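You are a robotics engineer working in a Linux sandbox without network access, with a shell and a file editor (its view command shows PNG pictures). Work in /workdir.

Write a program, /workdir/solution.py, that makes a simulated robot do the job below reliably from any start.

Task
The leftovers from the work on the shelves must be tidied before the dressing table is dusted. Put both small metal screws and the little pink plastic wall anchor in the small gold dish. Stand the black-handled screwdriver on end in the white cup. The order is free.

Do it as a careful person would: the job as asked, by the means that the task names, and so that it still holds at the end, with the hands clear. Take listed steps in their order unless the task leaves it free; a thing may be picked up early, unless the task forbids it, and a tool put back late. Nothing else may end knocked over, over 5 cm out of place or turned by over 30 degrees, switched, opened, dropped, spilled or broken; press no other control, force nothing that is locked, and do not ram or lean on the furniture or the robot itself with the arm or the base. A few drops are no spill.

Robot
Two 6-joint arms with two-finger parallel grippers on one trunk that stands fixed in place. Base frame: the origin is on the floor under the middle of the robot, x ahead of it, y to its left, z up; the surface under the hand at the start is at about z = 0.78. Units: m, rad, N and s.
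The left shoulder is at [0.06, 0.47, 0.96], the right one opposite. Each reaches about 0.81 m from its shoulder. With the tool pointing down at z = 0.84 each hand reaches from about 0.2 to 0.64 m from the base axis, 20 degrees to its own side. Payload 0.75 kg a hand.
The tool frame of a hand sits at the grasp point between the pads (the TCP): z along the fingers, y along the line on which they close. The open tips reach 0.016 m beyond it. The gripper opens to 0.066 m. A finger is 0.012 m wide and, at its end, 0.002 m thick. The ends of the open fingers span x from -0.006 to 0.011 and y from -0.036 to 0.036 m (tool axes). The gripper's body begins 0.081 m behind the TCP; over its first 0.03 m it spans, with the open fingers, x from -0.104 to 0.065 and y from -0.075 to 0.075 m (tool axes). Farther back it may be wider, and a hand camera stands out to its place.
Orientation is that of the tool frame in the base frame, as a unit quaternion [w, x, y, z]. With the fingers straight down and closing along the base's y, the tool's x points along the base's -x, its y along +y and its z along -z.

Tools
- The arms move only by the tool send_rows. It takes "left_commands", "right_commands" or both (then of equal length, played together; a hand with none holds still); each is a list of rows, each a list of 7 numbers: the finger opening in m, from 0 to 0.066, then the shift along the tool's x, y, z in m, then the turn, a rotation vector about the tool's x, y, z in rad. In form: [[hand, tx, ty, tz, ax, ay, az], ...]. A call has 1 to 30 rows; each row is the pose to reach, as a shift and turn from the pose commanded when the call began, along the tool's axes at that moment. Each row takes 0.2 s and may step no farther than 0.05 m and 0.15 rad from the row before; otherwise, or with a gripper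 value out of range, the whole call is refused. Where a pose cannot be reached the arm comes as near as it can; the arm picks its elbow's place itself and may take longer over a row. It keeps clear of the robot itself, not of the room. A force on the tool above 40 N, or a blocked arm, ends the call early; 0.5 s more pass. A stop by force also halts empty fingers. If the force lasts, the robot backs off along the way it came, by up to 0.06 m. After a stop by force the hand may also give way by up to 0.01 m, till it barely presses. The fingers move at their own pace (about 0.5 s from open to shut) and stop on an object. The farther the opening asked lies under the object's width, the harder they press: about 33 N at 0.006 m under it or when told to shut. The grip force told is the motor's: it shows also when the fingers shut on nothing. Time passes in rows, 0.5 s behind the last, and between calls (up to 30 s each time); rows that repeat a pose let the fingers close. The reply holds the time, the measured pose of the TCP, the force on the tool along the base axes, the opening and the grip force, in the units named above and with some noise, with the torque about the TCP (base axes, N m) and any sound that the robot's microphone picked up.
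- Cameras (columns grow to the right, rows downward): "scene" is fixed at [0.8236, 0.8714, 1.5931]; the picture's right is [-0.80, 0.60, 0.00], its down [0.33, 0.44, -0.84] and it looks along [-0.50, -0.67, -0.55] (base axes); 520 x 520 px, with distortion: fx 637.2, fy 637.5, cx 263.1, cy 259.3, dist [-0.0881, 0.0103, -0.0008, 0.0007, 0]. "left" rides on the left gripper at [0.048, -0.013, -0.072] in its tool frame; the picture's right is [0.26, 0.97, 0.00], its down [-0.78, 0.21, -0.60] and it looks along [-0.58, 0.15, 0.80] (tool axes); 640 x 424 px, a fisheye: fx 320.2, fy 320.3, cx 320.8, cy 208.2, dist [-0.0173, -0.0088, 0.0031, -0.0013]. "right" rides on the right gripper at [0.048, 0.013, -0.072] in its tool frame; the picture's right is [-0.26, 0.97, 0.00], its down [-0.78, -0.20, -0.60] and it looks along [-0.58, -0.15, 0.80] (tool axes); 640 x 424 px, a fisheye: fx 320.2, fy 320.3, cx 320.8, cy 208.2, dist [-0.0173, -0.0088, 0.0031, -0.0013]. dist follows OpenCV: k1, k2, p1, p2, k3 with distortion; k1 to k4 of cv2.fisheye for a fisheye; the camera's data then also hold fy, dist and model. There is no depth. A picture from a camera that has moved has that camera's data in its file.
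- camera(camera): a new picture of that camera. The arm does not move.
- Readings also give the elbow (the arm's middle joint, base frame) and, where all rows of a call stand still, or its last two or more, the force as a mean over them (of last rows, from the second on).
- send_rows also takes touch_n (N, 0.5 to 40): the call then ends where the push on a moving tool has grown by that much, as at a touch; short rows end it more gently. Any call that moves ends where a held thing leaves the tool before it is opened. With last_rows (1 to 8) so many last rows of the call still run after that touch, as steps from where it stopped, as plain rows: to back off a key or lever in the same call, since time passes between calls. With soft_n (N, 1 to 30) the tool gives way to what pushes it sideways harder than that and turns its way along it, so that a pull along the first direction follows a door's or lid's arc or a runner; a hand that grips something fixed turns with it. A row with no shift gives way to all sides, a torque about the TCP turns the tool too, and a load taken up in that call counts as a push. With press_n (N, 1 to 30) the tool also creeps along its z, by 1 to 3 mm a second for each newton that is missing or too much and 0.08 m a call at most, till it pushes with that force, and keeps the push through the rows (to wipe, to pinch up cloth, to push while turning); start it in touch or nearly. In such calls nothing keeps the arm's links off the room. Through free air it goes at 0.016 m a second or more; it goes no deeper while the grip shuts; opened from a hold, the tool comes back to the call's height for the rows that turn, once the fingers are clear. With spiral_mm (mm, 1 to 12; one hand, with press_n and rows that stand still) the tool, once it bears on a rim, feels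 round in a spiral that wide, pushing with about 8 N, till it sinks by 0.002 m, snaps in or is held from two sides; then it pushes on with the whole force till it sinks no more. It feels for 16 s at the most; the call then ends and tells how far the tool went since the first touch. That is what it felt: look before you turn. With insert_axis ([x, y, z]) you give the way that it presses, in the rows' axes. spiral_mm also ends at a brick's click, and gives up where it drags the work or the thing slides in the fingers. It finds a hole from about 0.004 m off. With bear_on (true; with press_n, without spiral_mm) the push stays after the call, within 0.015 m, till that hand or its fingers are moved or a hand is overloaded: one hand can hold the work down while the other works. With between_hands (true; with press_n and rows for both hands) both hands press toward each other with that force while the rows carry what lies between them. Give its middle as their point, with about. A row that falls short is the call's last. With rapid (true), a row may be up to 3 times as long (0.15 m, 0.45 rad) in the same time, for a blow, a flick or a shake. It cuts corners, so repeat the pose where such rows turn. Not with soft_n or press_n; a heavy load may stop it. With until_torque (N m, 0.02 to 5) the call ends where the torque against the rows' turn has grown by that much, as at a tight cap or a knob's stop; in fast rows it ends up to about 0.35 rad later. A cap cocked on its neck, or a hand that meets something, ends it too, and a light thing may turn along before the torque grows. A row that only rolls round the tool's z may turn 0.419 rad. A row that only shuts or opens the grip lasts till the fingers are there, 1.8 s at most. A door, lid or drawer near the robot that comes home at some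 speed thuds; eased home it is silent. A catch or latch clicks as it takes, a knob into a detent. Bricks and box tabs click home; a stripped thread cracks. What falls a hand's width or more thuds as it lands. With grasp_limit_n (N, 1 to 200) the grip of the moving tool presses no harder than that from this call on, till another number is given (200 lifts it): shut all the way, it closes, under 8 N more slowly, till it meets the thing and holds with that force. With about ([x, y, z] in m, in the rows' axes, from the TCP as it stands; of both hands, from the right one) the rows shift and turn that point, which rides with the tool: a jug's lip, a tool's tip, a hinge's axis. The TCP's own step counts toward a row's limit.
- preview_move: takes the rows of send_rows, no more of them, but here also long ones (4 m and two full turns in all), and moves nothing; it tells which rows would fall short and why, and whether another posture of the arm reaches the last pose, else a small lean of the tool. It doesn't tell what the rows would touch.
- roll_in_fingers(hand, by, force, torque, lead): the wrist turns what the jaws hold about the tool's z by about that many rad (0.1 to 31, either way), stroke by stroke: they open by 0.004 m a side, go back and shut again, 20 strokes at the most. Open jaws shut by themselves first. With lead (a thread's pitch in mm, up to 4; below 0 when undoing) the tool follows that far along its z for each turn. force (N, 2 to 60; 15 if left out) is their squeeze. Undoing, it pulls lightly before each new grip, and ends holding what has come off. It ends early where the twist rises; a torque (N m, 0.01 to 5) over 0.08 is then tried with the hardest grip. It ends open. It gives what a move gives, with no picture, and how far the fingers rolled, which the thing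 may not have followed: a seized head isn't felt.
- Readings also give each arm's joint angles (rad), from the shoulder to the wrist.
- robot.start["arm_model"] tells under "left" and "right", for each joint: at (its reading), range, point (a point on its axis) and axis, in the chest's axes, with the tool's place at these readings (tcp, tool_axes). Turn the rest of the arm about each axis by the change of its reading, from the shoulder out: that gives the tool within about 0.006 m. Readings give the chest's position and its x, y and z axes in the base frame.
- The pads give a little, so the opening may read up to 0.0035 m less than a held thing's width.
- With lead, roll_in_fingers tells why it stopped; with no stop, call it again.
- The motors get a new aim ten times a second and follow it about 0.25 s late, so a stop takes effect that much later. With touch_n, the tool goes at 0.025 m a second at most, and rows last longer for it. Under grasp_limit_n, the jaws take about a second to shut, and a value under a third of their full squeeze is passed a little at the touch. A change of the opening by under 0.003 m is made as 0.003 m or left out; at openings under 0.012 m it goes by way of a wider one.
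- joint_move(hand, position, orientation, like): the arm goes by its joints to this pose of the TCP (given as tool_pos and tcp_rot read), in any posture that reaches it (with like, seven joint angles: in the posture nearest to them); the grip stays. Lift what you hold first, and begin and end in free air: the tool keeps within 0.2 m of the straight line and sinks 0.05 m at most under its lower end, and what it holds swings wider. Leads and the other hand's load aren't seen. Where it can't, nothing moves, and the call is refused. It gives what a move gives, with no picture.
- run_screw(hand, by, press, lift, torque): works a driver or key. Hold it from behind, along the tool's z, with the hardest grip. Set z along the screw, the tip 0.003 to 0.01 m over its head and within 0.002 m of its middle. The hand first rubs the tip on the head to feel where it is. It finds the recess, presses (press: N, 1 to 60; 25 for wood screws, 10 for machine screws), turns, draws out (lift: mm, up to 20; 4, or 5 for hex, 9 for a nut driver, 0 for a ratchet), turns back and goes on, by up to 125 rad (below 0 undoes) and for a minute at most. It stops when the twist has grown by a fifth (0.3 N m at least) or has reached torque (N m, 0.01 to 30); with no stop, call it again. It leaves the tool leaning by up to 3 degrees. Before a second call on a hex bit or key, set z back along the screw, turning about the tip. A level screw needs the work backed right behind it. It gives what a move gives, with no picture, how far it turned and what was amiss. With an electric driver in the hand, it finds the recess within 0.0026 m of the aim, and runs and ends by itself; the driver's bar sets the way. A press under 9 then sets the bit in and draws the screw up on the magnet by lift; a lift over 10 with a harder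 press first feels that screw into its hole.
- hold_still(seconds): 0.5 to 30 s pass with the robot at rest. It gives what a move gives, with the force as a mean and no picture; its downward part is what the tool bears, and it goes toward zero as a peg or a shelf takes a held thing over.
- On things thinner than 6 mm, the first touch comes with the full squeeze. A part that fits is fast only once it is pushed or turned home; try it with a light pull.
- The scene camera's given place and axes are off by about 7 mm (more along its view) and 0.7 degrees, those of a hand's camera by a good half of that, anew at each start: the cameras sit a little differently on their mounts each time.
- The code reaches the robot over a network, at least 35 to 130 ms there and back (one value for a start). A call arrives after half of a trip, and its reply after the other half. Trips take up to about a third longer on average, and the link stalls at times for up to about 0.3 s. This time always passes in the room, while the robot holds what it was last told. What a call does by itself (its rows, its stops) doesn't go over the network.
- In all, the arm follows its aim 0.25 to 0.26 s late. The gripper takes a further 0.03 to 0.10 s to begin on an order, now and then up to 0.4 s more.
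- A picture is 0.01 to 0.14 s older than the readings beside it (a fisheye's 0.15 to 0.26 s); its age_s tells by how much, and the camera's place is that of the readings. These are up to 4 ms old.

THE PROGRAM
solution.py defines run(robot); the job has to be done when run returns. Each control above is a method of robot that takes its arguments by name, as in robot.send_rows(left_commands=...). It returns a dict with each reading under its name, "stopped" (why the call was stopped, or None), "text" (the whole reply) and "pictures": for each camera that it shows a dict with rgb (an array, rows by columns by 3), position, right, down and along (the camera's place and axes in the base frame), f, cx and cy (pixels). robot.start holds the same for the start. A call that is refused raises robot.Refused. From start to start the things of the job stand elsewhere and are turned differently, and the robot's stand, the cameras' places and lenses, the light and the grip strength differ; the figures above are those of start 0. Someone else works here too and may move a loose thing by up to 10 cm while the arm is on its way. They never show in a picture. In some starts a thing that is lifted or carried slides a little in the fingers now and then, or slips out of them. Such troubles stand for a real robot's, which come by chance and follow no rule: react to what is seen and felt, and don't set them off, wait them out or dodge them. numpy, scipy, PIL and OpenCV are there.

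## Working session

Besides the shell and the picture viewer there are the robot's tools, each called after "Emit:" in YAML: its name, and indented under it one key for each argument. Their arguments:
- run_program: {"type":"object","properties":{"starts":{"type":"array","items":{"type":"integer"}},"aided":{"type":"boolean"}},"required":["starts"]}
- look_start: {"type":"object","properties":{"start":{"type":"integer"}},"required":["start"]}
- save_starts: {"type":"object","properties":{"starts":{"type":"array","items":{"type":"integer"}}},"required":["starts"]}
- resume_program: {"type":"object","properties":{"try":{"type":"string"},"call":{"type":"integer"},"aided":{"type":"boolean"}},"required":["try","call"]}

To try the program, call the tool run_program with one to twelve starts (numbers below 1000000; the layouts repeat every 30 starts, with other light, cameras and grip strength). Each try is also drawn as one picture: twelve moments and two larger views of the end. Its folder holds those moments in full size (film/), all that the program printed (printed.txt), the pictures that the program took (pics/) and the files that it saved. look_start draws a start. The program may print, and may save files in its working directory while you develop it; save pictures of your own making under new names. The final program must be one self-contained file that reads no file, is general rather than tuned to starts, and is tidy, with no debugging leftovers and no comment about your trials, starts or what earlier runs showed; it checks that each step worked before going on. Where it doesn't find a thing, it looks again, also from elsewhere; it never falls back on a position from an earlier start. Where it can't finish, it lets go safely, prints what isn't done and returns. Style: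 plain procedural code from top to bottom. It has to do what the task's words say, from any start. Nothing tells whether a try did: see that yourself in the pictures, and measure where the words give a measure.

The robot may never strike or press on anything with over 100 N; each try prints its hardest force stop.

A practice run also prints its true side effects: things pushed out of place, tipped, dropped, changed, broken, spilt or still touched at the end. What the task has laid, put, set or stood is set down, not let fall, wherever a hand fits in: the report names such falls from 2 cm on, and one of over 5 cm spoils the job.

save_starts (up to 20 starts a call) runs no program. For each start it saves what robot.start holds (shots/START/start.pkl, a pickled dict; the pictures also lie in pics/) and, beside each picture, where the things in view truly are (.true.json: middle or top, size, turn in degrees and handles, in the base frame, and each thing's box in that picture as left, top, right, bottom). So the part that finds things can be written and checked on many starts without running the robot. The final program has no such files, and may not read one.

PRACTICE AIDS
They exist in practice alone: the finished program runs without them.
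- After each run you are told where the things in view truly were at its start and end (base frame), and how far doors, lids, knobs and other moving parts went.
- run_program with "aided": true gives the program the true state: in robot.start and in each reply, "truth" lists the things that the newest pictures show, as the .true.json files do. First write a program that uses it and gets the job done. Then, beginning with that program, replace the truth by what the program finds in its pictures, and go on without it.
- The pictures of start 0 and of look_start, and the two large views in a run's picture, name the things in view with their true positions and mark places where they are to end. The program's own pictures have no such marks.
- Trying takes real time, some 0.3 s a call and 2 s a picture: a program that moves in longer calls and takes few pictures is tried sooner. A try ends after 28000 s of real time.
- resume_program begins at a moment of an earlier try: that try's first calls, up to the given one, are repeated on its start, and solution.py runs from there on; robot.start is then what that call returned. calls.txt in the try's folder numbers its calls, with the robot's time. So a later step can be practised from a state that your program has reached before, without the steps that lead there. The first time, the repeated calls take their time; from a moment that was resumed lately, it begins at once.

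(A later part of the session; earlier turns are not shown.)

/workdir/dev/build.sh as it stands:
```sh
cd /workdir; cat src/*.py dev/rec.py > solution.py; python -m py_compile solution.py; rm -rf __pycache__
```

```bash
cd /workdir && cat src/70_job.py; cat dev/rec.py; cat dev/odd.py; cat dev/brief.py
```

```text
# ---------------------------------------------------------------- keeping track of the things

def known(world, kind):
    return [thing for thing in world["things"] if thing["kind"] == kind]


def forget(world, thing):
    world["things"] = [one for one in world["things"] if one is not thing]


def see_all(view, area=AREA):
    return [one for see in (see_dish, see_cup, see_driver, see_parts) for one in see(view, area)]


def plausible(world, found, things):
    """Whether a thing can be where it seems: within reach, and not on clutter or other things."""
    kind, place = found["kind"], found["place"]
    if min(np.linalg.norm((place - arm["points"][0])[:2]) for arm in world["arms"].values()) > 0.76:
        return False
    half = {"driver": 0.035, "dish": 0.02, "cup": 0.02}.get(kind, 0.01)
    tops = read_map(world["tops"], place + np.outer(np.linspace(-half, half, 9), heading(found["yaw"])))
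    lowest, highest = (-1.0, 0.01) if "room" in world else CARVED_HEIGHT[kind]
    return np.mean((tops > lowest) & (tops < highest)) > 0.7 and all(
        distance_to(one, at_height(place, 0.006)) > KEEP_OFF[one["kind"]] for one in things
        if one["kind"] in KEEP_OFF and one["kind"] != kind)


def take_stock(world, views):
    """Replace what is known of the things by what these views show.

    Two views must agree, but one is enough for a thing that lies where the map has bare table.
    """
    found = gather([one for view in views for one in see_all(view)])
    things = []
    for kind, count in COUNT.items():
        least = 1 if kind in GOAL and "room" in world else 2
        seen = [one for one in found if one["kind"] == kind and len(one["sightings"]) >= least
                and plausible(world, one, things)][:count - world["done"].get(kind, 0)]
        if kind not in GOAL and known(world, kind):
            before = known(world, kind)[0]
            before.update(place=(seen or [before])[0]["place"], doubt=0.0)
            seen = [before]
        things += seen
    world["things"] = things
    note("stock", [(t["kind"], len(t["sightings"]), np.round(t["place"][:2], 3).tolist()) for t in things])


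def follow(world, view, target):
    """Bring the target's place up to date from one view, and that of anything that has moved.

    Returns how far the target is from where it was thought to be, or None if it is not seen.
    """
    moved = None
    found = [one for one in see_all(view, around(target["place"], 0.2))
             if plausible(world, one, world["things"])]
    pairs = [(np.linalg.norm(one["place"] - thing["place"]), index, number)
             for index, thing in enumerate(world["things"]) for number, one in enumerate(found)
             if one["kind"] == thing["kind"]]
    while pairs:
        distance, index, number = min(pairs)
        pairs = [pair for pair in pairs if pair[1] != index and pair[2] != number]
        thing, one = world["things"][index], found[number]
        if distance > (0.16 if thing is target else 0.12):
            continue
        if thing is target:
            moved = distance + 0.02 * abs(np.sin(one["yaw"] - thing["yaw"]))
        if thing is target or distance > 0.015:
            note("follow", thing["kind"], thing is target, one["place"], np.round((one["place"] + view["slack"] - thing["place"]) * 1000, 1), np.degrees(one["yaw"] - thing["yaw"]).round(1))
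            reverse = thing["kind"] in PART_LENGTH and np.cos(one["yaw"] - thing["yaw"]) < 0
            thing["place"] = one["place"] + view["slack"] * [1, 1, 0]
            thing.update(yaw=one["yaw"] + np.pi * reverse, doubt=0.0)
    if moved is None:
        note("not seen", target["kind"], [(one["kind"], one["place"].round(3)) for one in found])
    return moved


def look_for(world, hand, thing, distance=0.28, earlier=()):
    """Look at a thing from up to three new sides. Returns the view that shows it."""
    views = list(earlier)
    for _ in range(3):
        goal = plan_view(world, hand, thing["place"], distance, views)
        opening = None if len(world["arms"][hand]["load"]) else OPEN
        if goal is None or not travel(world, hand, goal, opening, 0.02):
            return None
        views.append(look(world, hand))
        if follow(world, views[-1], thing) is not None:
            return views[-1]
        distance += 0.03


def find_again(world, hand, vessel):
    """Look for the dish or the cup, from low down if the hand is loaded.

    Until it shows, the hands keep well away from its old place.
    """
    vessel["doubt"] = DOUBT
    return look_for(world, hand, vessel, 0.14 if len(world["arms"][hand]["load"]) else 0.22) is not None


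def survey(world):
    """Pictures of the whole table by one hand after the other, turned differently each time."""
    twist = (0.0, 0.6, -0.6)[world["surveys"] % 3]
    entries = SURVEY + (REST,) if world["surveys"] else SURVEY
    world["surveys"] += 1
    views = []
    for hand in HANDS:
        rest(world, other(hand))
        for entry in entries:
            if travel(world, hand, listed_pose(world, hand, entry, twist), OPEN, 0.03):
                views.append(take_picture(world, hand))
    return views


def get_ready(world):
    """Calibrate the arms, find the things and map the clutter. Returns whether that worked."""
    views = survey(world)
    if not calibrate(world, views):
        views += survey(world)
        if not calibrate(world, views):
            return False
    level(world, views)
    world["tops"] = carve(views)
    take_stock(world, views)
    if len(world["things"]) < sum(COUNT.values()):
        take_stock(world, views + [develop(world, view) for view in survey(world)])
    map_clutter(world)
    return True


# ---------------------------------------------------------------- picking and setting down

def holding(world, hand):
    arm = world["arms"][hand]
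    return len(arm["load"]) > 0 and world["readings"][hand + "_width"] > arm["least_width"]


def lift(world, hand, rise):
    arm, now = world["arms"][hand], joints(world, hand)
    goal = raised(arm, now, pose(world, hand)[0][2] - TABLE + rise)
    return goal is not None and drive(world, hand, goal, 0.015)


def let_go(world, hand, extra):
    """Open the fingers by a little more than the load is wide."""
    world["arms"][hand].update(load=NO_LOAD, height=HIGH)
    set_opening(world, hand, min(world["readings"][hand + "_width"] + extra, OPEN))


def reckon_dropped(world, hand, thing):
    """Reckon with the load lying on the table right under the hand."""
    arm = world["arms"][hand]
    place, axes = pose(world, hand)
    way = axes @ load_way(arm)
    middle = arm["load"][:8].mean(axis=0)
    thing["place"] = at_height(place + axes @ middle, thing["place"][2] - TABLE)
    thing["yaw"] = np.arctan2(way[1], way[0])
    world["things"].append(thing)


def hover_over(world, hand, thing, least):
    """Come just short of a grasp with the thing in sight. Returns the grasp, or None."""
    confirmed = False
    for _ in range(5):
        plan = plan_grasp(world, hand, thing, least)
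        if plan is None or not travel(world, hand, plan[1], plan[0][-1]):
            return None
        moved = follow(world, look(world, hand), thing)
        if moved is None and not confirmed:
            confirmed = look_for(world, hand, thing) is not None
            if not confirmed:
                forget(world, thing)
                return None
        elif moved is None or moved < 0.007:
            return plan[0]


def pick(world, hand, thing, least):
    """Take the thing off the table. Returns whether the fingers have shut on it."""
    arm = world["arms"][hand]
    grasp = hover_over(world, hand, thing, least)
    if grasp is None:
        return False
    place, axes = grasp_poses(thing, *grasp)
    if (go_straight(world, hand, place - 0.025 * axes[:, 2], axes, 0.002)
            and go_straight(world, hand, place + 0.007 * UP, axes, 0.0015)
            and lower_to_touch(world, hand, place, axes, place[2] - 0.012)):
        note("at grasp", np.round((pose(world, hand)[0] - place) * 1000, 1))
        if abs(axes[2, 1]) > 0.2:  # the lower finger of a tilted hand rises as it shuts
            set_opening(world, hand, grasp[-1] - 0.007)
            place, axes = grasp_poses(thing, *grasp[:-1], grasp[-1] - 0.007)
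            lower_to_touch(world, hand, place, axes, place[2] - 0.012)
        here, axes = pose(world, hand)
        set_opening(world, hand, 0.0)
        note("closed", world["readings"][hand + "_width"], world["readings"][hand + "_grasp_force"])
        arm["least_width"], arm["height"] = (0.014, HIGH) if thing["kind"] == "driver" else (0.0008, LOW)
        arm["load"] = (spine(thing) - np.r_[here[:2], place[2]]) @ axes * [1, 0, 1]
        if holding(world, hand) and (thing["kind"] != "driver"
                                     or handle_sits_right(arm, look(world, hand))):
            forget(world, thing)
            arm["shift"] = arm["shift"] - UP * np.clip(here[2] - place[2], -0.005, 0.005)
            lift(world, hand, 0.03)
            return True
        let_go(world, hand, grasp[-1])
    lift(world, hand, 0.05)
    return False


def put_in_dish(world, hand, dish):
    """Set the held part down in the dish. Returns whether it was let go there."""
    arm = world["arms"][hand]
    confirmed = False
    for _ in range(5):
        plan = plan_dish(world, hand, dish)
        if plan is None or not carry(world, hand, plan[0]) or not holding(world, hand):
            return False
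        moved = follow(world, look(world, hand), dish)
        if moved is None and not confirmed:
            confirmed = find_again(world, hand, dish)
            if not confirmed:
                return False
        elif moved is None or moved < 0.012:
            break
    else:
        return False
    _, offset, axes = plan
    place = dish["place"] + offset
    if not go_straight(world, hand, place + 0.006 * UP, axes, 0.002):
        return False
    lower_to_touch(world, hand, place, axes, place[2], yielding=True)
    if not (rim_is_there(look(world, hand), dish) and holding(world, hand)):
        return False
    dish["contents"].append((offset + arm["load"][[0, -1]] @ axes.T) * [1, 1, 0])
    let_go(world, hand, 0.008)
    lift(world, hand, 0.055)
    return True


def stand_in_cup(world, hand, cup):
    """Lower the held screwdriver, tip first, to the cup's floor. Returns whether it was let go."""
    plan = plan_cup(world, hand, cup)
    if plan is None or not carry(world, hand, plan[0]):
        return False
    view = look(world, hand)
    if not (holding(world, hand) and handle_sits_right(world["arms"][hand], view)):
        return False
    if not rim_is_there(view, cup):
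        if follow(world, view, cup) is None:
            find_again(world, hand, cup)
        return False
    _, above, below, axes = plan
    place = cup["place"] + below
    entered = (go_straight(world, hand, cup["place"] + (above + below) / 2, axes, 0.003, 0.02)
               and looks_into(look(world, hand), cup)
               and go_straight(world, hand, place + 0.016 * UP, axes, 0.003))
    if entered:
        lower_to_touch(world, hand, place, axes, place[2] - 0.004, yielding=True)
    elif holding(world, hand):
        lift(world, hand, cup["place"][2] + above[2] - pose(world, hand)[0][2])
        find_again(world, hand, cup)
        return False
    note("in cup", np.round((pose(world, hand)[0] - place) * 1000, 1))
    cup["contents"].append("driver")
    let_go(world, hand, 0.025)
    go_straight(world, hand, pose(world, hand)[0] - 0.06 * axes[:, 2], axes, 0.01)
    lift(world, hand, 0.05)
    return True


def push_aside(world, hand, vessel, thing):
    """Slide the dish or the cup a little away from a thing. Returns whether it has moved."""
    if not (plan_push(world, hand, vessel, thing) and rest(world, other(hand))
            and look_for(world, hand, vessel, 0.22)):
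        return False
    before, plan = vessel["place"], plan_push(world, hand, vessel, thing)
    if plan is None or not travel(world, hand, plan[0], PUSH_OPENING):
        return False
    _, first, last, axes = plan
    if go_straight(world, hand, first, axes, 0.002):
        for place in ((first + last) / 2, last):
            if not go_straight(world, hand, place, axes, 0.002, 0.004):
                break
        way = unit(last - first)
        vessel["place"] = before + way * max((pose(world, hand)[0] - first) @ way - PUSH_RUN_UP, 0.0)
        go_straight(world, hand, (first + last) / 2 - 0.02 * axes[:, 2], axes, 0.005)
    look_for(world, hand, vessel, 0.22)
    vessel["pushed"] = vessel["pushed"] + vessel["place"] - before
    note("pushed", (vessel["place"] - before) * 1000)
    return np.linalg.norm(vessel["place"] - before) > 0.004


def lay_down(world, hand, receiver):
    """Bring the load down onto a free spot of the table, or failing that right where it is."""
    plan = plan_free_spot(world, hand, receiver)
    if plan is None or not carry(world, hand, plan[0]):
        place, axes = pose(world, hand)
        lowest = resting_on(at_height(place, 0.0), axes,
                            np.vstack([finger_points(0.0), world["arms"][hand]["load"]]), TIP)[2]
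        plan = None, np.r_[place[:2], lowest], axes
    _, place, axes = plan
    if holding(world, hand) and go_straight(world, hand, place + 0.01 * UP, axes, 0.002):
        lower_to_touch(world, hand, place, axes, place[2] - 0.008, yielding=True)


# ---------------------------------------------------------------- the job

def nearer_hand(world, thing):
    return min(HANDS, key=lambda hand: np.linalg.norm(thing["place"] - world["arms"][hand]["points"][0]))


def waiting(world):
    """The things still to be moved: the small parts first, and those that gave trouble last."""
    things = [thing for thing in world["things"]
              if any(not vessel["doubt"] for vessel in known(world, GOAL.get(thing["kind"])))]
    return sorted(things, key=lambda thing: (thing["tries"] // 2, thing["kind"] == "driver"))


def check_goal(world, hand, vessel):
    """Count what is in the dish or the cup; look from another side if something is missing."""
    count = count_in_dish if vessel["kind"] == "dish" else count_in_cup
    expected = {kind: COUNT[kind] - len(known(world, kind))
                for kind in GOAL if GOAL[kind] == vessel["kind"]}
    views, counts = [], dict.fromkeys(expected, 0)
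    for _ in range(2):
        view = look_for(world, hand, vessel, 0.22, views)
        if view is None:
            break
        views.append(view)
        for kind, number in count(view, vessel).items():
            counts[kind] = max(counts[kind], min(number, expected[kind]))
        world["done"].update(counts)
        if counts == expected:
            break
    if views and not any(counts.values()):
        vessel["contents"] = []


def make_room(world):
    """Free a thing that lies too close to the dish or the empty cup. Returns whether it tried."""
    movable = known(world, "dish") + [cup for cup in known(world, "cup") if not cup["contents"]]
    for thing, vessel in itertools.product(waiting(world), movable):
        gap = distance_to(vessel, spine(thing)).min()
        if gap > 0.05 or gap > 0.008 and any(plan_grasp(world, hand, thing, NARROW) for hand in HANDS):
            continue
        hand = nearer_hand(world, vessel)
        if push_aside(world, hand, vessel, thing):
            if look_for(world, hand, thing, 0.24) is None:
                forget(world, thing)
            return True
    return False


def next_job(world):
    """The thing to move next, the hand that takes it, and the least room that its grasp has.

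    Roomy grasps go first, and those by the hand that also reaches the dish or the cup.
    """
    for least, direct in ((ROOMY, True), (NARROW, True), (NARROW, False), (TIGHT, True), (TIGHT, False)):
        for thing in waiting(world):
            hand = nearer_hand(world, known(world, GOAL[thing["kind"]])[0])
            hand = hand if direct else other(hand)
            if plan_grasp(world, hand, thing, least):
                return thing, hand, min(least, NARROW)


def move_thing(world, thing, hand, least):
    """One try at bringing a thing to its goal, or else to where the other hand can take it."""
    kind, vessel = thing["kind"], known(world, GOAL[thing["kind"]])[0]
    thing["tries"] += 1
    note("====", kind, hand)
    if not rest(world, other(hand)):
        return
    if kind == "driver" and hand == nearer_hand(world, vessel):
        find_again(world, hand, vessel)
    if vessel["doubt"] or not pick(world, hand, thing, least):
        return
    deliver = stand_in_cup if kind == "driver" else put_in_dish
    for _ in range(3):
        if holding(world, hand) and not vessel["doubt"] and deliver(world, hand, vessel):
            check_goal(world, hand, vessel)
            return
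    if holding(world, hand):
        lay_down(world, hand, nearer_hand(world, vessel))
    note("dropped or laid", holding(world, hand), pose(world, hand)[0])
    reckon_dropped(world, hand, thing)
    let_go(world, hand, 0.016)
    lift(world, hand, 0.05)
    if look_for(world, hand, thing) is None:
        forget(world, thing)
        check_goal(world, hand, vessel)
        beside = (thing["place"] - vessel["place"]) * [1, 1, 0]
        missing = world["done"][kind] + len(known(world, kind)) < COUNT[kind]
        if missing and kind in PART_LENGTH and np.linalg.norm(beside) < 2 * DISH_RADIUS:
            # It has likely rolled under the dish's rim.
            thing["place"] = at_height(vessel["place"] + DISH_RADIUS * unit(beside), PART_AXIS)
            thing["yaw"] = np.arctan2(beside[1], beside[0]) + np.pi / 2
            world["things"].append(thing)


def left_to_do(world):
    return [kind for kind in GOAL if world["done"][kind] < COUNT[kind]]


def run(robot):
    world = {"robot": robot, "readings": robot.start, "things": [], "surveys": 0,
             "done": dict.fromkeys(GOAL, 0),
             "arms": {hand: new_arm(robot.start, hand) for hand in HANDS}}
    ready = get_ready(world)
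    for _ in range(24):
        if not ready or not left_to_do(world):
            break
        if make_room(world):
            continue
        job = next_job(world)
        if job:
            move_thing(world, *job)
        elif world["surveys"] < 4:
            take_stock(world, [develop(world, view) for view in survey(world)])
            for kind in left_to_do(world):
                if known(world, GOAL[kind]) and not known(world, kind):
                    hand = nearer_hand(world, known(world, GOAL[kind])[0])
                    if rest(world, other(hand)):
                        check_goal(world, hand, known(world, GOAL[kind])[0])
        else:
            break
    for hand in HANDS:
        rest(world, hand)
    for kind in left_to_do(world):
        print(f"Not done: {COUNT[kind] - world['done'][kind]} x {kind} not seen in the {GOAL[kind]}.")


# ================= development recorder
import pickle as _pickle, time as _time, traceback as _tb
_LOG = []
def note(*a):
    _LOG.append(('note', a))
    with open('notes.txt', 'a') as f:
        print(len([1 for e in _LOG if e[0] not in ('note',)]) - 1, *[np.round(x, 4) if isinstance(x, (np.ndarray, float)) else x for x in a], file=f)
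class _Rec:
    def __init__(self, robot):
        self._r = robot; self.start = robot.start; self.Refused = robot.Refused
        self._keep('start', {}, robot.start)
    def _keep(self, name, kw, r):
        r = dict(r); r['pictures'] = {c: {k: v for k, v in p.items() if k != 'rgb'} for c, p in r.get('pictures', {}).items()}
        _LOG.append((name, kw, r))
    def __getattr__(self, name):
        def call(**kw):
            r = getattr(self._r, name)(**kw); self._keep(name, kw, r)
            if r.get('stopped'): note('STOPPED', name, r['stopped'])
            return r
        return call
_run = run
def run(robot):
    t = _time.process_time()
    try:
        _run(_Rec(robot))
    except Exception:
        note(_tb.format_exc()); raise
    finally:
        note('cpu', _time.process_time() - t)
        _pickle.dump(_LOG, open('log.pkl', 'wb'))
import sys,subprocess,re
out=subprocess.run(['python','/workdir/dev/brief.py']+sys.argv[1:],capture_output=True,text=True).stdout
for l in out.splitlines():
    if not l.startswith(' '): print('\n'+l.strip()[:60],end='');continue
    if re.search(r'MOVED|SLIP|STOP|drop|unseen|stock|pushed|route|settled|Not|w0\.0 |Error|D\d+/\d+ D|C\d+ C',l): print('\n  '+l.strip()[:330],end='')
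print()
import sys,glob,re
for pat in sys.argv[1:]:
  for d in sorted(glob.glob('/workdir/runs/'+pat+'*')):
    out=[]
    for l in open(d+'/notes.txt'):
        l=l.strip();w=l.split(' ',2)
        if len(w)<2: out.append(l);continue
        k=w[1]
        if k=='dish' and 'area' in l: out.append('D'+'/'.join(l.split()[3:5]));continue
        if k=='cup' and 'area' in l: out.append('C'+l.split()[3]);continue
        if k in('route','choice','dish','cup'):
            if k=='route' and float(l.split()[4])<-0.004 and sum('route' in o for o in out)<3: out.append(l[:60])
            continue
        if k=='settled':
            if float(l.split()[-1])>5 and l.split()[-2]=='6': out.append(l)
            continue
        if k in('touch','no','calibrated','cpu','line'): continue
        if k in('stop','push'): continue
        if k=='Traceback': break
        if k=='STOPPED': out.append(w[0]+(' SLIP' if 'held thing' in l else ' STOP '+l[45:75]));continue
        if k=='dropped': out.append('drop'+l.split()[4][0]);continue
        if k=='rim':
            x=l.split();out.append('r%.2f/%.2f/%.0f'%(float(x[3]),float(x[4]),float(x[5])*1000));continue
        if k=='handle':
            x=l.split();out.append('h%.2f/%.2f'%(float(x[2]),float(x[3])));continue
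        if k=='late':
            if 'True' not in l: out.append(l)
            continue
        if k=='grasp':
            g=re.sub(r'[\[\]]|\.(?=[ \]])','',re.sub(r'\s+',' ',w[2].split(' ',2)[2])).strip().replace(' ',',')
            while out and out[-1][0]=='g': out.pop()
            out.append('g'+g)
            continue
        if k=='follow':
            e=[float(x) for x in re.findall(r'\[([^\]]*)\]',l)[1].split()]
            if max(map(abs,e))>6: out.append(f'{w[0]} MOVED {l.split()[2]} {l.split()[3][0]} {e[:2]}')
            continue
        if k=='stock': out.append(w[0]+' stock '+' '.join(a[0]+b for a,b in re.findall(r"\('(\w+)', (\d+)",l)));continue
        if k=='====': 
            if out and out[-1][0]=='g': out.pop()
            out.append('\n  '+w[0]+' '+w[2].upper());continue
        if k=='at':
            z=float(l.strip(']').split()[-1])
            if abs(z)>2: out.append(f'dz{z}')
            continue
        if k=='in':
            z=float(l.strip(']').split()[-1]); out.append(f'in{z}');continue
        if k=='closed': out.append('w'+w[2].split()[0]);continue
        if k=='not': out.append(w[0]+' unseen '+l.split()[3]);continue
        out.append(re.sub(r'\s+',' ',l)[:120])
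    print(d.split('/')[-1],' '.join(out),open(d+'/printed.txt').read().strip()[-150:])
```

```bash
cd /workdir && sh dev/build.sh && wc -l solution.py && ls runs | tail -5
```

```text
1752 solution.py
022_start104
022_start106
022_start108
022_start114
022_start115
```

Emit:
run_program:
  starts: [118,119,120,121,122,123,124,125,126,127,128,129]
  aided: false

```text
start 118: the program ran to its end; ended at 322 s after 229 calls; force stops 0; side effects: none; picture: runs/023_start118/film.png
truly, at the start (base frame, m): wood screw middle [0.339, 0.153, 0.784], turned 149.0 degrees; gilt dish middle [0.343, 0.278, 0.792], turned -176.0 degrees; wood screw middle [0.518, 0.171, 0.784], turned 25.0 degrees; wall anchor middle [0.392, -0.043, 0.783], turned -10.0 degrees; screwdriver middle [0.493, -0.055, 0.79], turned -79.0 degrees; brush cup middle [0.435, -0.228, 0.833], turned 64.0 degrees; lipstick cap middle [0.59, 0.13, 0.83], turned 90.0 degrees; lipstick middle [0.59, 0.13, 0.814], turned 90.0 degrees; polish cap middle [0.58, -0.03, 0.821], turned 90.0 degrees; nail polish middle [0.58, -0.03, 0.805], turned 90.0 degrees; lipstick cap middle [0.64, 0.05, 0.83], turned 90.0 degrees; makeup brush middle [0.64, -0.12, 0.796], turned -180.0 degrees; lipstick cap middle [0.7, 0.16, 0.83], turned 90.0 degrees; makeup brush middle [0.64, -0.18, 0.796], turned 176.0 degrees; lipstick middle [0.64, 0.05, 0.814], turned 90.0 degrees; middle table drawer middle [0.469, -0.051, 0.671], slid to 0.0 (shut 0.0, open 0.33)
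truly, at the end (base frame, m): wood screw middle [0.341, 0.286, 0.788], turned -152.0 degrees; gilt dish middle [0.344, 0.277, 0.792], turned -176.0 degrees; wood screw middle [0.353, 0.27, 0.788], turned 47.0 degrees; wall anchor middle [0.343, 0.276, 0.787], turned 45.0 degrees; screwdriver middle [0.432, -0.218, 0.861], turned -78.0 degrees; brush cup middle [0.435, -0.228, 0.833], turned 64.0 degrees
truly, parts that move: middle table drawer slides from 0 (shut) to 330 (open) mm: 0 at the start, 0 to 0 on the way, 0 at the end; left table drawer slides from 0 (shut) to 330 (open) mm: 0 at the start, 0 to 0 on the way, 0 at the end; powder compact lid turns from 0 (shut) to 115 (open) degrees: -0 at the start, -0 to -0 on the way, -0 at the end

start 119: the program ran to its end; ended at 339 s after 252 calls; force stops 1, the hardest at 40 N; side effects: none; picture: runs/023_start119/film.png
truly, at the start (base frame, m): wood screw middle [0.371, 0.004, 0.784], turned 52.0 degrees; gilt dish middle [0.359, 0.301, 0.792], turned 130.0 degrees; wood screw middle [0.507, 0.069, 0.784], turned -95.0 degrees; wall anchor middle [0.406, 0.048, 0.783], turned -3.0 degrees; screwdriver middle [0.463, -0.053, 0.79], turned 80.0 degrees; brush cup middle [0.375, -0.271, 0.833], turned -112.0 degrees; polish cap middle [0.58, -0.03, 0.821], turned 90.0 degrees; nail polish middle [0.58, -0.03, 0.805], turned 90.0 degrees; lipstick cap middle [0.59, 0.13, 0.83], turned 90.0 degrees; makeup brush middle [0.64, -0.18, 0.796], turned 176.0 degrees; makeup brush middle [0.64, -0.12, 0.796], turned -180.0 degrees; lipstick middle [0.59, 0.13, 0.814], turned 90.0 degrees; polish cap middle [0.67, -0.05, 0.821], turned 110.0 degrees; middle table drawer middle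 [0.469, -0.051, 0.671], slid to 0.0 (shut 0.0, open 0.33); lipstick cap middle [0.64, 0.05, 0.83], turned 90.0 degrees
truly, at the end (base frame, m): wood screw middle [0.356, 0.315, 0.788], turned 17.0 degrees; gilt dish middle [0.358, 0.302, 0.792], turned 131.0 degrees; wood screw middle [0.366, 0.291, 0.788], turned -144.0 degrees; wall anchor middle [0.362, 0.303, 0.787], turned 14.0 degrees; screwdriver middle [0.379, -0.281, 0.861], turned 110.0 degrees; brush cup middle [0.375, -0.271, 0.833], turned -112.0 degrees
truly, parts that move: middle table drawer slides from 0 (shut) to 330 (open) mm: 0 at the start, 0 to 0 on the way, 0 at the end; soap pump slides from 0 (shut) to 13 (open) mm: -0 at the start, -0 to -0 on the way, -0 at the end

start 120: the program ran to its end; ended at 310 s after 213 calls; force stops 0; side effects: none; picture: runs/023_start120/film.png
truly, at the start (base frame, m): wood screw middle [0.289, 0.293, 0.784], turned 154.0 degrees; gilt dish middle [0.382, 0.289, 0.792], turned -149.0 degrees; wood screw middle [0.432, 0.055, 0.784], turned -138.0 degrees; wall anchor middle [0.33, 0.002, 0.783], turned -33.0 degrees; screwdriver middle [0.278, 0.06, 0.79], turned -179.0 degrees; brush cup middle [0.329, -0.09, 0.833], turned 143.0 degrees; lipstick cap middle [0.54, 0.18, 0.83], turned 90.0 degrees; polish cap middle [0.53, 0.02, 0.821], turned 90.0 degrees; lipstick middle [0.54, 0.18, 0.814], turned 90.0 degrees; nail polish middle [0.53, 0.02, 0.805], turned 90.0 degrees; lipstick cap middle [0.59, 0.1, 0.83], turned 90.0 degrees; makeup brush middle [0.59, -0.07, 0.796], turned -180.0 degrees; makeup brush middle [0.59, -0.13, 0.796], turned 176.0 degrees; lipstick cap middle [0.65, 0.21, 0.83], turned 90.0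 degrees; lipstick middle [0.59, 0.1, 0.814], turned 90.0 degrees; polish cap middle [0.62, 0.0, 0.821], turned 110.0 degrees
truly, at the end (base frame, m): wood screw middle [0.378, 0.277, 0.787], turned 164.0 degrees; gilt dish middle [0.382, 0.289, 0.792], turned -149.0 degrees; wood screw middle [0.388, 0.277, 0.788], turned -151.0 degrees; wall anchor middle [0.368, 0.294, 0.789], turned 56.0 degrees; screwdriver middle [0.33, -0.079, 0.862], turned -92.0 degrees; brush cup middle [0.329, -0.09, 0.833], turned 143.0 degrees
truly, parts that move: middle table drawer slides from 0 (shut) to 330 (open) mm: 0 at the start, 0 to 0 on the way, 0 at the end; powder compact lid turns from 0 (shut) to 115 (open) degrees: -0 at the start, -0 to -0 on the way, -0 at the end; soap pump slides from 0 (shut) to 13 (open) mm: -0 at the start, -0 to -0 on the way, -0 at the end

start 121: the program ran to its end; ended at 374 s after 288 calls; force stops 0; side effects: none; picture: runs/023_start121/film.png
truly, at the start (base frame, m): wood screw middle [0.325, 0.031, 0.784], turned -31.0 degrees; gilt dish middle [0.342, 0.324, 0.792], turned -106.0 degrees; wood screw middle [0.522, 0.085, 0.784], turned -64.0 degrees; wall anchor middle [0.418, 0.06, 0.783], turned 94.0 degrees; screwdriver middle [0.39, -0.054, 0.79], turned 150.0 degrees; brush cup middle [0.431, -0.176, 0.833], turned 63.0 degrees; lipstick cap middle [0.59, 0.13, 0.83], turned 90.0 degrees; lipstick middle [0.59, 0.13, 0.814], turned 90.0 degrees; polish cap middle [0.58, -0.03, 0.821], turned 90.0 degrees; nail polish middle [0.58, -0.03, 0.805], turned 90.0 degrees; lipstick cap middle [0.64, 0.05, 0.83], turned 90.0 degrees; makeup brush middle [0.64, -0.12, 0.796], turned -180.0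 degrees; lipstick middle [0.64, 0.05, 0.814], turned 90.0 degrees; makeup brush middle [0.64, -0.18, 0.796], turned 176.0 degrees; middle table drawer middle [0.469, -0.051, 0.671], slid to 0.0 (shut 0.0, open 0.33)
truly, at the end (base frame, m): wood screw middle [0.338, 0.334, 0.788], turned 33.0 degrees; gilt dish middle [0.344, 0.324, 0.792], turned -107.0 degrees; wood screw middle [0.351, 0.316, 0.788], turned -133.0 degrees; wall anchor middle [0.346, 0.322, 0.787], turned 49.0 degrees; screwdriver middle [0.424, -0.182, 0.862], turned 72.0 degrees; brush cup middle [0.431, -0.173, 0.833], turned 64.0 degrees; bead bracelet middle [0.332, 0.803, 0.99], turned 90.0 degrees; bead bracelet middle [0.332, 0.817, 0.99], turned 90.0 degrees
truly, parts that move: middle table drawer slides from 0 (shut) to 330 (open) mm: 0 at the start, 0 to 0 on the way, 0 at the end; left table drawer slides from 0 (shut) to 330 (open) mm: 0 at the start, 0 to 0 on the way, 0 at the end; soap pump slides from 0 (shut) to 13 (open) mm: -0 at the start, -0 to -0 on the way, -0 at the end

start 122: the program ran to its end; ended at 289 s after 212 calls; force stops 0; side effects: none; picture: runs/023_start122/film.png
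truly, at the start (base frame, m): wood screw middle [0.274, 0.058, 0.784], turned -98.0 degrees; gilt dish middle [0.311, 0.261, 0.792], turned 31.0 degrees; wood screw middle [0.486, 0.212, 0.784], turned 23.0 degrees; wall anchor middle [0.413, 0.168, 0.783], turned -138.0 degrees; screwdriver middle [0.409, -0.121, 0.79], turned -56.0 degrees; brush cup middle [0.283, -0.161, 0.833], turned -69.0 degrees; polish cap middle [0.53, 0.02, 0.821], turned 90.0 degrees; nail polish middle [0.53, 0.02, 0.805], turned 90.0 degrees; lipstick cap middle [0.54, 0.18, 0.83], turned 90.0 degrees; makeup brush middle [0.59, -0.07, 0.796], turned -180.0 degrees; makeup brush middle [0.59, -0.13, 0.796], turned 176.0 degrees; lipstick middle [0.54, 0.18, 0.814], turned 90.0 degrees; polish cap middle [0.62, 0.0, 0.821], turned 110.0 degrees; lipstick cap middle [0.59, 0.1, 0.83], turned 90.0 degrees; middle table drawer middle [0.419, -0.001, 0.671], slid to 0.0 (shut 0.0, open 0.33); lipstick middle [0.59, 0.1, 0.814], turned 90.0 degrees
truly, at the end (base frame, m): wood screw middle [0.315, 0.25, 0.788], turned -149.0 degrees; gilt dish middle [0.311, 0.261, 0.792], turned 31.0 degrees; wood screw middle [0.301, 0.267, 0.788], turned 66.0 degrees; wall anchor middle [0.312, 0.262, 0.787], turned -135.0 degrees; screwdriver middle [0.285, -0.171, 0.861], turned 102.0 degrees; brush cup middle [0.283, -0.161, 0.833], turned -69.0 degrees
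truly, parts that move: middle table drawer slides from 0 (shut) to 330 (open) mm: 0 at the start, 0 to 0 on the way, 0 at the end; powder compact lid turns from 0 (shut) to 115 (open) degrees: -0 at the start, -0 to -0 on the way, -0 at the end; soap pump slides from 0 (shut) to 13 (open) mm: -0 at the start, -0 to -0 on the way, -0 at the end

start 123: the program ran to its end; ended at 356 s after 260 calls; force stops 0; side effects: none; picture: runs/023_start123/film.png
truly, at the start (base frame, m): wood screw middle [0.351, 0.067, 0.784], turned 34.0 degrees; gilt dish middle [0.429, 0.263, 0.792], turned -21.0 degrees; wood screw middle [0.515, 0.026, 0.784], turned 95.0 degrees; wall anchor middle [0.339, 0.0, 0.783], turned -37.0 degrees; screwdriver middle [0.448, 0.039, 0.79], turned 90.0 degrees; brush cup middle [0.418, -0.127, 0.833], turned -165.0 degrees; polish cap middle [0.58, -0.03, 0.821], turned 90.0 degrees; nail polish middle [0.58, -0.03, 0.805], turned 90.0 degrees; lipstick cap middle [0.59, 0.13, 0.83], turned 90.0 degrees; lipstick middle [0.59, 0.13, 0.814], turned 90.0 degrees; makeup brush middle [0.64, -0.12, 0.796], turned -180.0 degrees; makeup brush middle [0.64, -0.18, 0.796], turned 176.0 degrees; middle table drawer middle [0.469, -0.051, 0.671], slid to 0.0 (shut 0.0, open 0.33); lipstick cap middle [0.64, 0.05, 0.83], turned 90.0 degrees
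truly, at the end (base frame, m): wood screw middle [0.429, 0.265, 0.785], turned 75.0 degrees; gilt dish middle [0.43, 0.264, 0.792], turned -22.0 degrees; wood screw middle [0.44, 0.264, 0.788], turned 79.0 degrees; wall anchor middle [0.415, 0.272, 0.787], turned 65.0 degrees; screwdriver middle [0.417, -0.116, 0.861], turned -89.0 degrees; brush cup middle [0.418, -0.127, 0.833], turned -165.0 degrees
truly, parts that move: middle table drawer slides from 0 (shut) to 330 (open) mm: 0 at the start, 0 to 0 on the way, 0 at the end; left table drawer slides from 0 (shut) to 330 (open) mm: 0 at the start, 0 to 0 on the way, 0 at the end; soap pump slides from 0 (shut) to 13 (open) mm: -0 at the start, -0 to -0 on the way, -0 at the end

start 124: the program ran to its end; ended at 322 s after 244 calls; force stops 0; side effects: none; picture: runs/023_start124/film.png
truly, at the start (base frame, m): wood screw middle [0.292, 0.061, 0.784], turned 76.0 degrees; gilt dish middle [0.433, 0.255, 0.792], turned -7.0 degrees; wood screw middle [0.426, -0.024, 0.784], turned -121.0 degrees; wall anchor middle [0.359, 0.007, 0.783], turned 44.0 degrees; screwdriver middle [0.413, -0.152, 0.79], turned -80.0 degrees; brush cup middle [0.314, -0.243, 0.833], turned 154.0 degrees; polish cap middle [0.53, -0.03, 0.821], turned 90.0 degrees; nail polish middle [0.53, -0.03, 0.805], turned 90.0 degrees; lipstick cap middle [0.54, 0.13, 0.83], turned 90.0 degrees; makeup brush middle [0.59, -0.12, 0.796], turned -180.0 degrees; lipstick middle [0.54, 0.13, 0.814], turned 90.0 degrees; makeup brush middle [0.59, -0.18, 0.796], turned 176.0 degrees; lipstick cap middle [0.59, 0.05, 0.83], turned 90.0 degrees; polish cap middle [0.62, -0.05, 0.821], turned 110.0 degrees; middle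 table drawer middle [0.419, -0.051, 0.671], slid to 0.0 (shut 0.0, open 0.33); lipstick middle [0.59, 0.05, 0.814], turned 90.0 degrees
truly, at the end (base frame, m): wood screw middle [0.418, 0.248, 0.788], turned 121.0 degrees; gilt dish middle [0.43, 0.255, 0.792], turned -7.0 degrees; wood screw middle [0.442, 0.255, 0.787], turned -87.0 degrees; wall anchor middle [0.429, 0.254, 0.787], turned 101.0 degrees; screwdriver middle [0.315, -0.233, 0.861], turned -94.0 degrees; brush cup middle [0.314, -0.243, 0.833], turned 154.0 degrees
truly, parts that move: middle table drawer slides from 0 (shut) to 330 (open) mm: 0 at the start, 0 to 0 on the way, 0 at the end; glass cleaner trigger turns from 0 (shut) to 20 (open) degrees: -0 at the start, -0 to -0 on the way, -0 at the end; soap pump slides from 0 (shut) to 13 (open) mm: -0 at the start, -0 to -0 on the way, -0 at the end; powder compact lid turns from 0 (shut) to 115 (open) degrees: -0 at the start, -0 to -0 on the way, -0 at the end

start 125: the program ran to its end; ended at 353 s after 262 calls; force stops 0; side effects: none; picture: runs/023_start125/film.png
truly, at the start (base frame, m): wood screw middle [0.452, 0.101, 0.784], turned -143.0 degrees; gilt dish middle [0.428, 0.227, 0.792], turned -41.0 degrees; wood screw middle [0.526, 0.165, 0.784], turned 169.0 degrees; wall anchor middle [0.328, -0.096, 0.783], turned -111.0 degrees; screwdriver middle [0.269, 0.087, 0.79], turned 116.0 degrees; brush cup middle [0.422, -0.268, 0.833], turned 83.0 degrees; lipstick cap middle [0.54, 0.13, 0.83], turned 90.0 degrees; lipstick middle [0.54, 0.13, 0.814], turned 90.0 degrees; polish cap middle [0.53, -0.03, 0.821], turned 90.0 degrees; lipstick cap middle [0.59, 0.05, 0.83], turned 90.0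 degrees; nail polish middle [0.53, -0.03, 0.805], turned 90.0 degrees; lipstick middle [0.59, 0.05, 0.814], turned 90.0 degrees; lipstick cap middle [0.65, 0.16, 0.83], turned 90.0 degrees; makeup brush middle [0.59, -0.12, 0.796], turned -180.0 degrees; makeup brush middle [0.59, -0.18, 0.796], turned 176.0 degrees; lipstick middle [0.65, 0.16, 0.814], turned 90.0 degrees
truly, at the end (base frame, m): wood screw middle [0.419, 0.233, 0.788], turned -135.0 degrees; gilt dish middle [0.428, 0.225, 0.792], turned -40.0 degrees; wood screw middle [0.432, 0.214, 0.788], turned -153.0 degrees; wall anchor middle [0.429, 0.227, 0.787], turned -129.0 degrees; screwdriver middle [0.422, -0.278, 0.861], turned 86.0 degrees; brush cup middle [0.422, -0.268, 0.833], turned 83.0 degrees
truly, parts that move: middle table drawer slides from 0 (shut) to 330 (open) mm: 0 at the start, 0 to 0 on the way, 0 at the end; glass cleaner trigger turns from 0 (shut) to 20 (open) degrees: -0 at the start, -0 to -0 on the way, -0 at the end; soap pump slides from 0 (shut) to 13 (open) mm: -0 at the start, -0 to -0 on the way, -0 at the end; powder compact lid turns from 0 (shut) to 115 (open) degrees: -0 at the start, -0 to -0 on the way, -0 at the end

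start 126: the program ran to its end; ended at 269 s after 208 calls; force stops 0; side effects: none; picture: runs/023_start126/film.png
truly, at the start (base frame, m): wood screw middle [0.418, 0.164, 0.784], turned 83.0 degrees; gilt dish middle [0.456, 0.255, 0.792], turned 84.0 degrees; wood screw middle [0.546, 0.223, 0.784], turned -40.0 degrees; wall anchor middle [0.408, 0.058, 0.783], turned -92.0 degrees; screwdriver middle [0.401, -0.109, 0.79], turned -13.0 degrees; brush cup middle [0.477, -0.227, 0.833], turned 60.0 degrees; lipstick cap middle [0.54, 0.18, 0.83], turned 90.0 degrees; lipstick middle [0.54, 0.18, 0.814], turned 90.0 degrees; polish cap middle [0.53, 0.02, 0.821], turned 90.0 degrees; lipstick cap middle [0.59, 0.1, 0.83], turned 90.0 degrees; nail polish middle [0.53, 0.02, 0.805], turned 90.0 degrees; lipstick cap middle [0.65, 0.21, 0.83], turned 90.0 degrees; lipstick middle [0.59, 0.1, 0.814], turned 90.0 degrees; makeup brush middle [0.59, -0.07, 0.796], turned -180.0 degrees; makeup brush middle [0.59, -0.13, 0.796], turned 176.0 degrees; lipstick middle [0.65, 0.21, 0.814], turned 90.0 degrees
truly, at the end (base frame, m): wood screw middle [0.446, 0.255, 0.788], turned 107.0 degrees; gilt dish middle [0.456, 0.255, 0.792], turned 84.0 degrees; wood screw middle [0.467, 0.255, 0.788], turned -89.0 degrees; wall anchor middle [0.454, 0.257, 0.787], turned -75.0 degrees; screwdriver middle [0.472, -0.218, 0.861], turned -51.0 degrees; brush cup middle [0.477, -0.227, 0.833], turned 60.0 degrees; bead bracelet middle [0.282, 0.853, 0.99], turned 90.0 degrees
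truly, parts that move: middle table drawer slides from 0 (shut) to 330 (open) mm: 0 at the start, 0 to 0 on the way, 0 at the end; soap pump slides from 0 (shut) to 13 (open) mm: -0 at the start, -0 to -0 on the way, -0 at the end; powder compact lid turns from 0 (shut) to 115 (open) degrees: -0 at the start, -0 to -0 on the way, -0 at the end

start 127: the program ran to its end; ended at 325 s after 245 calls; force stops 0; side effects: none; picture: runs/023_start127/film.png
truly, at the start (base frame, m): wood screw middle [0.274, 0.17, 0.784], turned 29.0 degrees; gilt dish middle [0.377, 0.305, 0.792], turned -30.0 degrees; wood screw middle [0.533, 0.236, 0.784], turned -139.0 degrees; wall anchor middle [0.264, 0.128, 0.783], turned 150.0 degrees; screwdriver middle [0.438, 0.083, 0.79], turned 11.0 degrees; brush cup middle [0.39, -0.28, 0.833], turned 149.0 degrees; polish cap middle [0.53, 0.02, 0.821], turned 90.0 degrees; nail polish middle [0.53, 0.02, 0.805], turned 90.0 degrees; makeup brush middle [0.59, -0.07, 0.796], turned -180.0 degrees; makeup brush middle [0.59, -0.13, 0.796], turned 176.0 degrees; polish cap middle [0.62, 0.0, 0.821], turned 110.0 degrees; lipstick cap middle [0.59, 0.1, 0.83], turned 90.0 degrees; lipstick cap middle [0.54, 0.18, 0.83], turned 90.0 degrees; middle table drawer middle [0.419, -0.001, 0.671], slid to 0.0 (shut 0.0, open 0.33); lipstick middle [0.59, 0.1, 0.814], turned 90.0 degrees; lipstick middle [0.54, 0.18, 0.814], turned 90.0 degrees
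truly, at the end (base frame, m): wood screw middle [0.373, 0.314, 0.788], turned 31.0 degrees; gilt dish middle [0.378, 0.305, 0.792], turned -31.0 degrees; wood screw middle [0.38, 0.297, 0.787], turned -166.0 degrees; wall anchor middle [0.379, 0.308, 0.787], turned -159.0 degrees; screwdriver middle [0.388, -0.27, 0.862], turned -79.0 degrees; brush cup middle [0.39, -0.28, 0.833], turned 149.0 degrees
truly, parts that move: middle table drawer slides from 0 (shut) to 330 (open) mm: 0 at the start, 0 to 0 on the way, 0 at the end; soap pump slides from 0 (shut) to 13 (open) mm: -0 at the start, -0 to -0 on the way, -0 at the end; powder compact lid turns from 0 (shut) to 115 (open) degrees: -0 at the start, -0 to -0 on the way, -0 at the end

start 128: the program ran to its end; ended at 324 s after 248 calls; force stops 0; side effects: none; picture: runs/023_start128/film.png
truly, at the start (base frame, m): wood screw middle [0.401, 0.005, 0.784], turned 81.0 degrees; gilt dish middle [0.476, 0.098, 0.792], turned -12.0 degrees; wood screw middle [0.443, -0.007, 0.784], turned 68.0 degrees; wall anchor middle [0.34, -0.027, 0.783], turned -35.0 degrees; screwdriver middle [0.38, -0.083, 0.79], turned -168.0 degrees; brush cup middle [0.476, -0.324, 0.833], turned -4.0 degrees; lipstick cap middle [0.59, 0.13, 0.83], turned 90.0 degrees; polish cap middle [0.58, -0.03, 0.821], turned 90.0 degrees; lipstick middle [0.59, 0.13, 0.814], turned 90.0 degrees; makeup brush middle [0.64, -0.18, 0.796], turned 176.0 degrees; nail polish middle [0.58, -0.03, 0.805], turned 90.0 degrees; makeup brush middle [0.64, -0.12, 0.796], turned -180.0 degrees
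truly, at the end (base frame, m): wood screw middle [0.467, 0.099, 0.787], turned 89.0 degrees; gilt dish middle [0.475, 0.097, 0.792], turned -12.0 degrees; wood screw middle [0.487, 0.098, 0.788], turned 92.0 degrees; wall anchor middle [0.475, 0.096, 0.787], turned -90.0 degrees; screwdriver middle [0.475, -0.335, 0.862], turned 86.0 degrees; brush cup middle [0.476, -0.324, 0.833], turned -4.0 degrees
truly, parts that move: middle table drawer slides from 0 (shut) to 330 (open) mm: 0 at the start, 0 to 0 on the way, 0 at the end; soap pump slides from 0 (shut) to 13 (open) mm: -0 at the start, -0 to -0 on the way, -0 at the end

start 129: the program ran to its end; ended at 321 s after 237 calls; force stops 0; side effects: none; picture: runs/023_start129/film.png
truly, at the start (base frame, m): wood screw middle [0.377, 0.156, 0.784], turned -104.0 degrees; gilt dish middle [0.401, 0.272, 0.792], turned 114.0 degrees; wood screw middle [0.425, 0.184, 0.784], turned 107.0 degrees; wall anchor middle [0.319, -0.072, 0.783], turned -131.0 degrees; screwdriver middle [0.425, -0.155, 0.79], turned 89.0 degrees; brush cup middle [0.287, -0.29, 0.833], turned 55.0 degrees; lipstick cap middle [0.54, 0.08, 0.83], turned 90.0 degrees; lipstick middle [0.54, 0.08, 0.814], turned 90.0 degrees; polish cap middle [0.53, -0.08, 0.821], turned 90.0 degrees; nail polish middle [0.53, -0.08, 0.805], turned 90.0 degrees; lipstick cap middle [0.59, 0.0, 0.83], turned 90.0 degrees; makeup brush middle [0.59, -0.17, 0.796], turned -180.0 degrees; lipstick cap middle [0.65, 0.11, 0.83], turned 90.0 degrees; lipstick middle [0.59, 0.0, 0.814], turned 90.0 degrees; makeup brush middle [0.59, -0.23, 0.796], turned 176.0 degrees; lipstick middle [0.65, 0.11, 0.814], turned 90.0 degrees
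truly, at the end (base frame, m): wood screw middle [0.412, 0.27, 0.788], turned -89.0 degrees; gilt dish middle [0.401, 0.272, 0.792], turned 114.0 degrees; wood screw middle [0.391, 0.269, 0.788], turned 107.0 degrees; wall anchor middle [0.4, 0.274, 0.787], turned -87.0 degrees; screwdriver middle [0.287, -0.3, 0.861], turned 91.0 degrees; brush cup middle [0.287, -0.29, 0.833], turned 55.0 degrees; bead bracelet middle [0.282, 0.753, 0.99], turned 90.0 degrees; bead bracelet middle [0.282, 0.767, 0.99], turned 90.0 degrees
truly, parts that move: middle table drawer slides from 0 (shut) to 330 (open) mm: 0 at the start, 0 to 0 on the way, 0 at the end; left table drawer slides from 0 (shut) to 330 (open) mm: 0 at the start, 0 to 0 on the way, 0 at the end; soap pump slides from 0 (shut) to 13 (open) mm: -0 at the start, -0 to -0 on the way, -0 at the end; powder compact lid turns from 0 (shut) to 115 (open) degrees: -0 at the start, -0 to -0 on the way, -0 at the end
```

```bash
cd /workdir && python dev/odd.py 023; cat runs/023_start*/printed.txt
```

```text
023_start118 50 stock d9 c6 d7 s8 s5 a7
023_start119 50 stock d8 c4 d5 s12 s6 a7
  50 SCREW LEFT g180,-8,0,0.0 67 settled left 6 5.3302 81 STOP and): the force on the tool pa dz-3.1 w0.0027 r0.44/0.44/0 D150/0
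023_start120 50 stock d9 c7 d7 s8 s4 a11
  84 SCREW LEFT g0,-8,0,0.0 w0.0024 101 SLIP dropF 107 unseen screw 110 unseen screw 113 unseen screw D256/0
023_start121 50 stock d6 c5 d6 s11 s8 a8
  50 SCREW LEFT g180,-8,0,0.0 w0.0
  89 SCREW LEFT g180,-8,0,0.0 95 MOVED screw T [-31.3, -62.1] g180,-16,0,0.0 w0.0024 r0.47/0.47/1 D134/0
023_start122 50 stock d5 c5 d7 s8 s8 a4
023_start123 50 stock d7 c8 d9 s12 s7 a8
  98 SCREW LEFT g180,0,0,0.0 w0.0025 116 SLIP dropF 122 MOVED screw T [-17.6, -34.1]
  193 DRIVER RIGHT g0,0,9,-0.004 209 settled right 6 7.423
023_start124 50 stock d7 c4 d3 s10 s8 a8
  158 DRIVER RIGHT g0,20,0,-0.012 dz2.3 w0.0227 h1.00/0.14 dropF
023_start125 50 stock d9 c5 d6 s9 s7 a6
  101 SCREW LEFT g0,0,0,0.0 w0.0
  120 SCREW LEFT g0,0,0,0.0 125 unseen screw 129 MOVED screw T [51.1, -28.9] g0,24,0,0.0 w0.0024 r0.40/0.40/1 D262/9
023_start126 50 stock d8 c7 d6 s5 s4 a7
023_start127 50 stock d7 c5 d7 s7 s7 a6
  126 ANCHOR LEFT g0,0,0,0.0 w0.0
  144 ANCHOR LEFT g0,0,0,0.0 149 MOVED anchor T [-21.7, -54.6] g0,-16,0,0.0 w0.006 r0.49/0.49/1 D321/156
023_start128 50 stock d12 c6 d7 s8 s7 a7
023_start129 50 stock d9 c3 d4 s6 s4 a8
  50 SCREW LEFT g0,0,0,0.0 w0.0026 74 unseen dish r0.29/0.29/2 D142/0
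  128 ANCHOR LEFT g0,-16,0,0.0 140 settled left 6 6.4578
```

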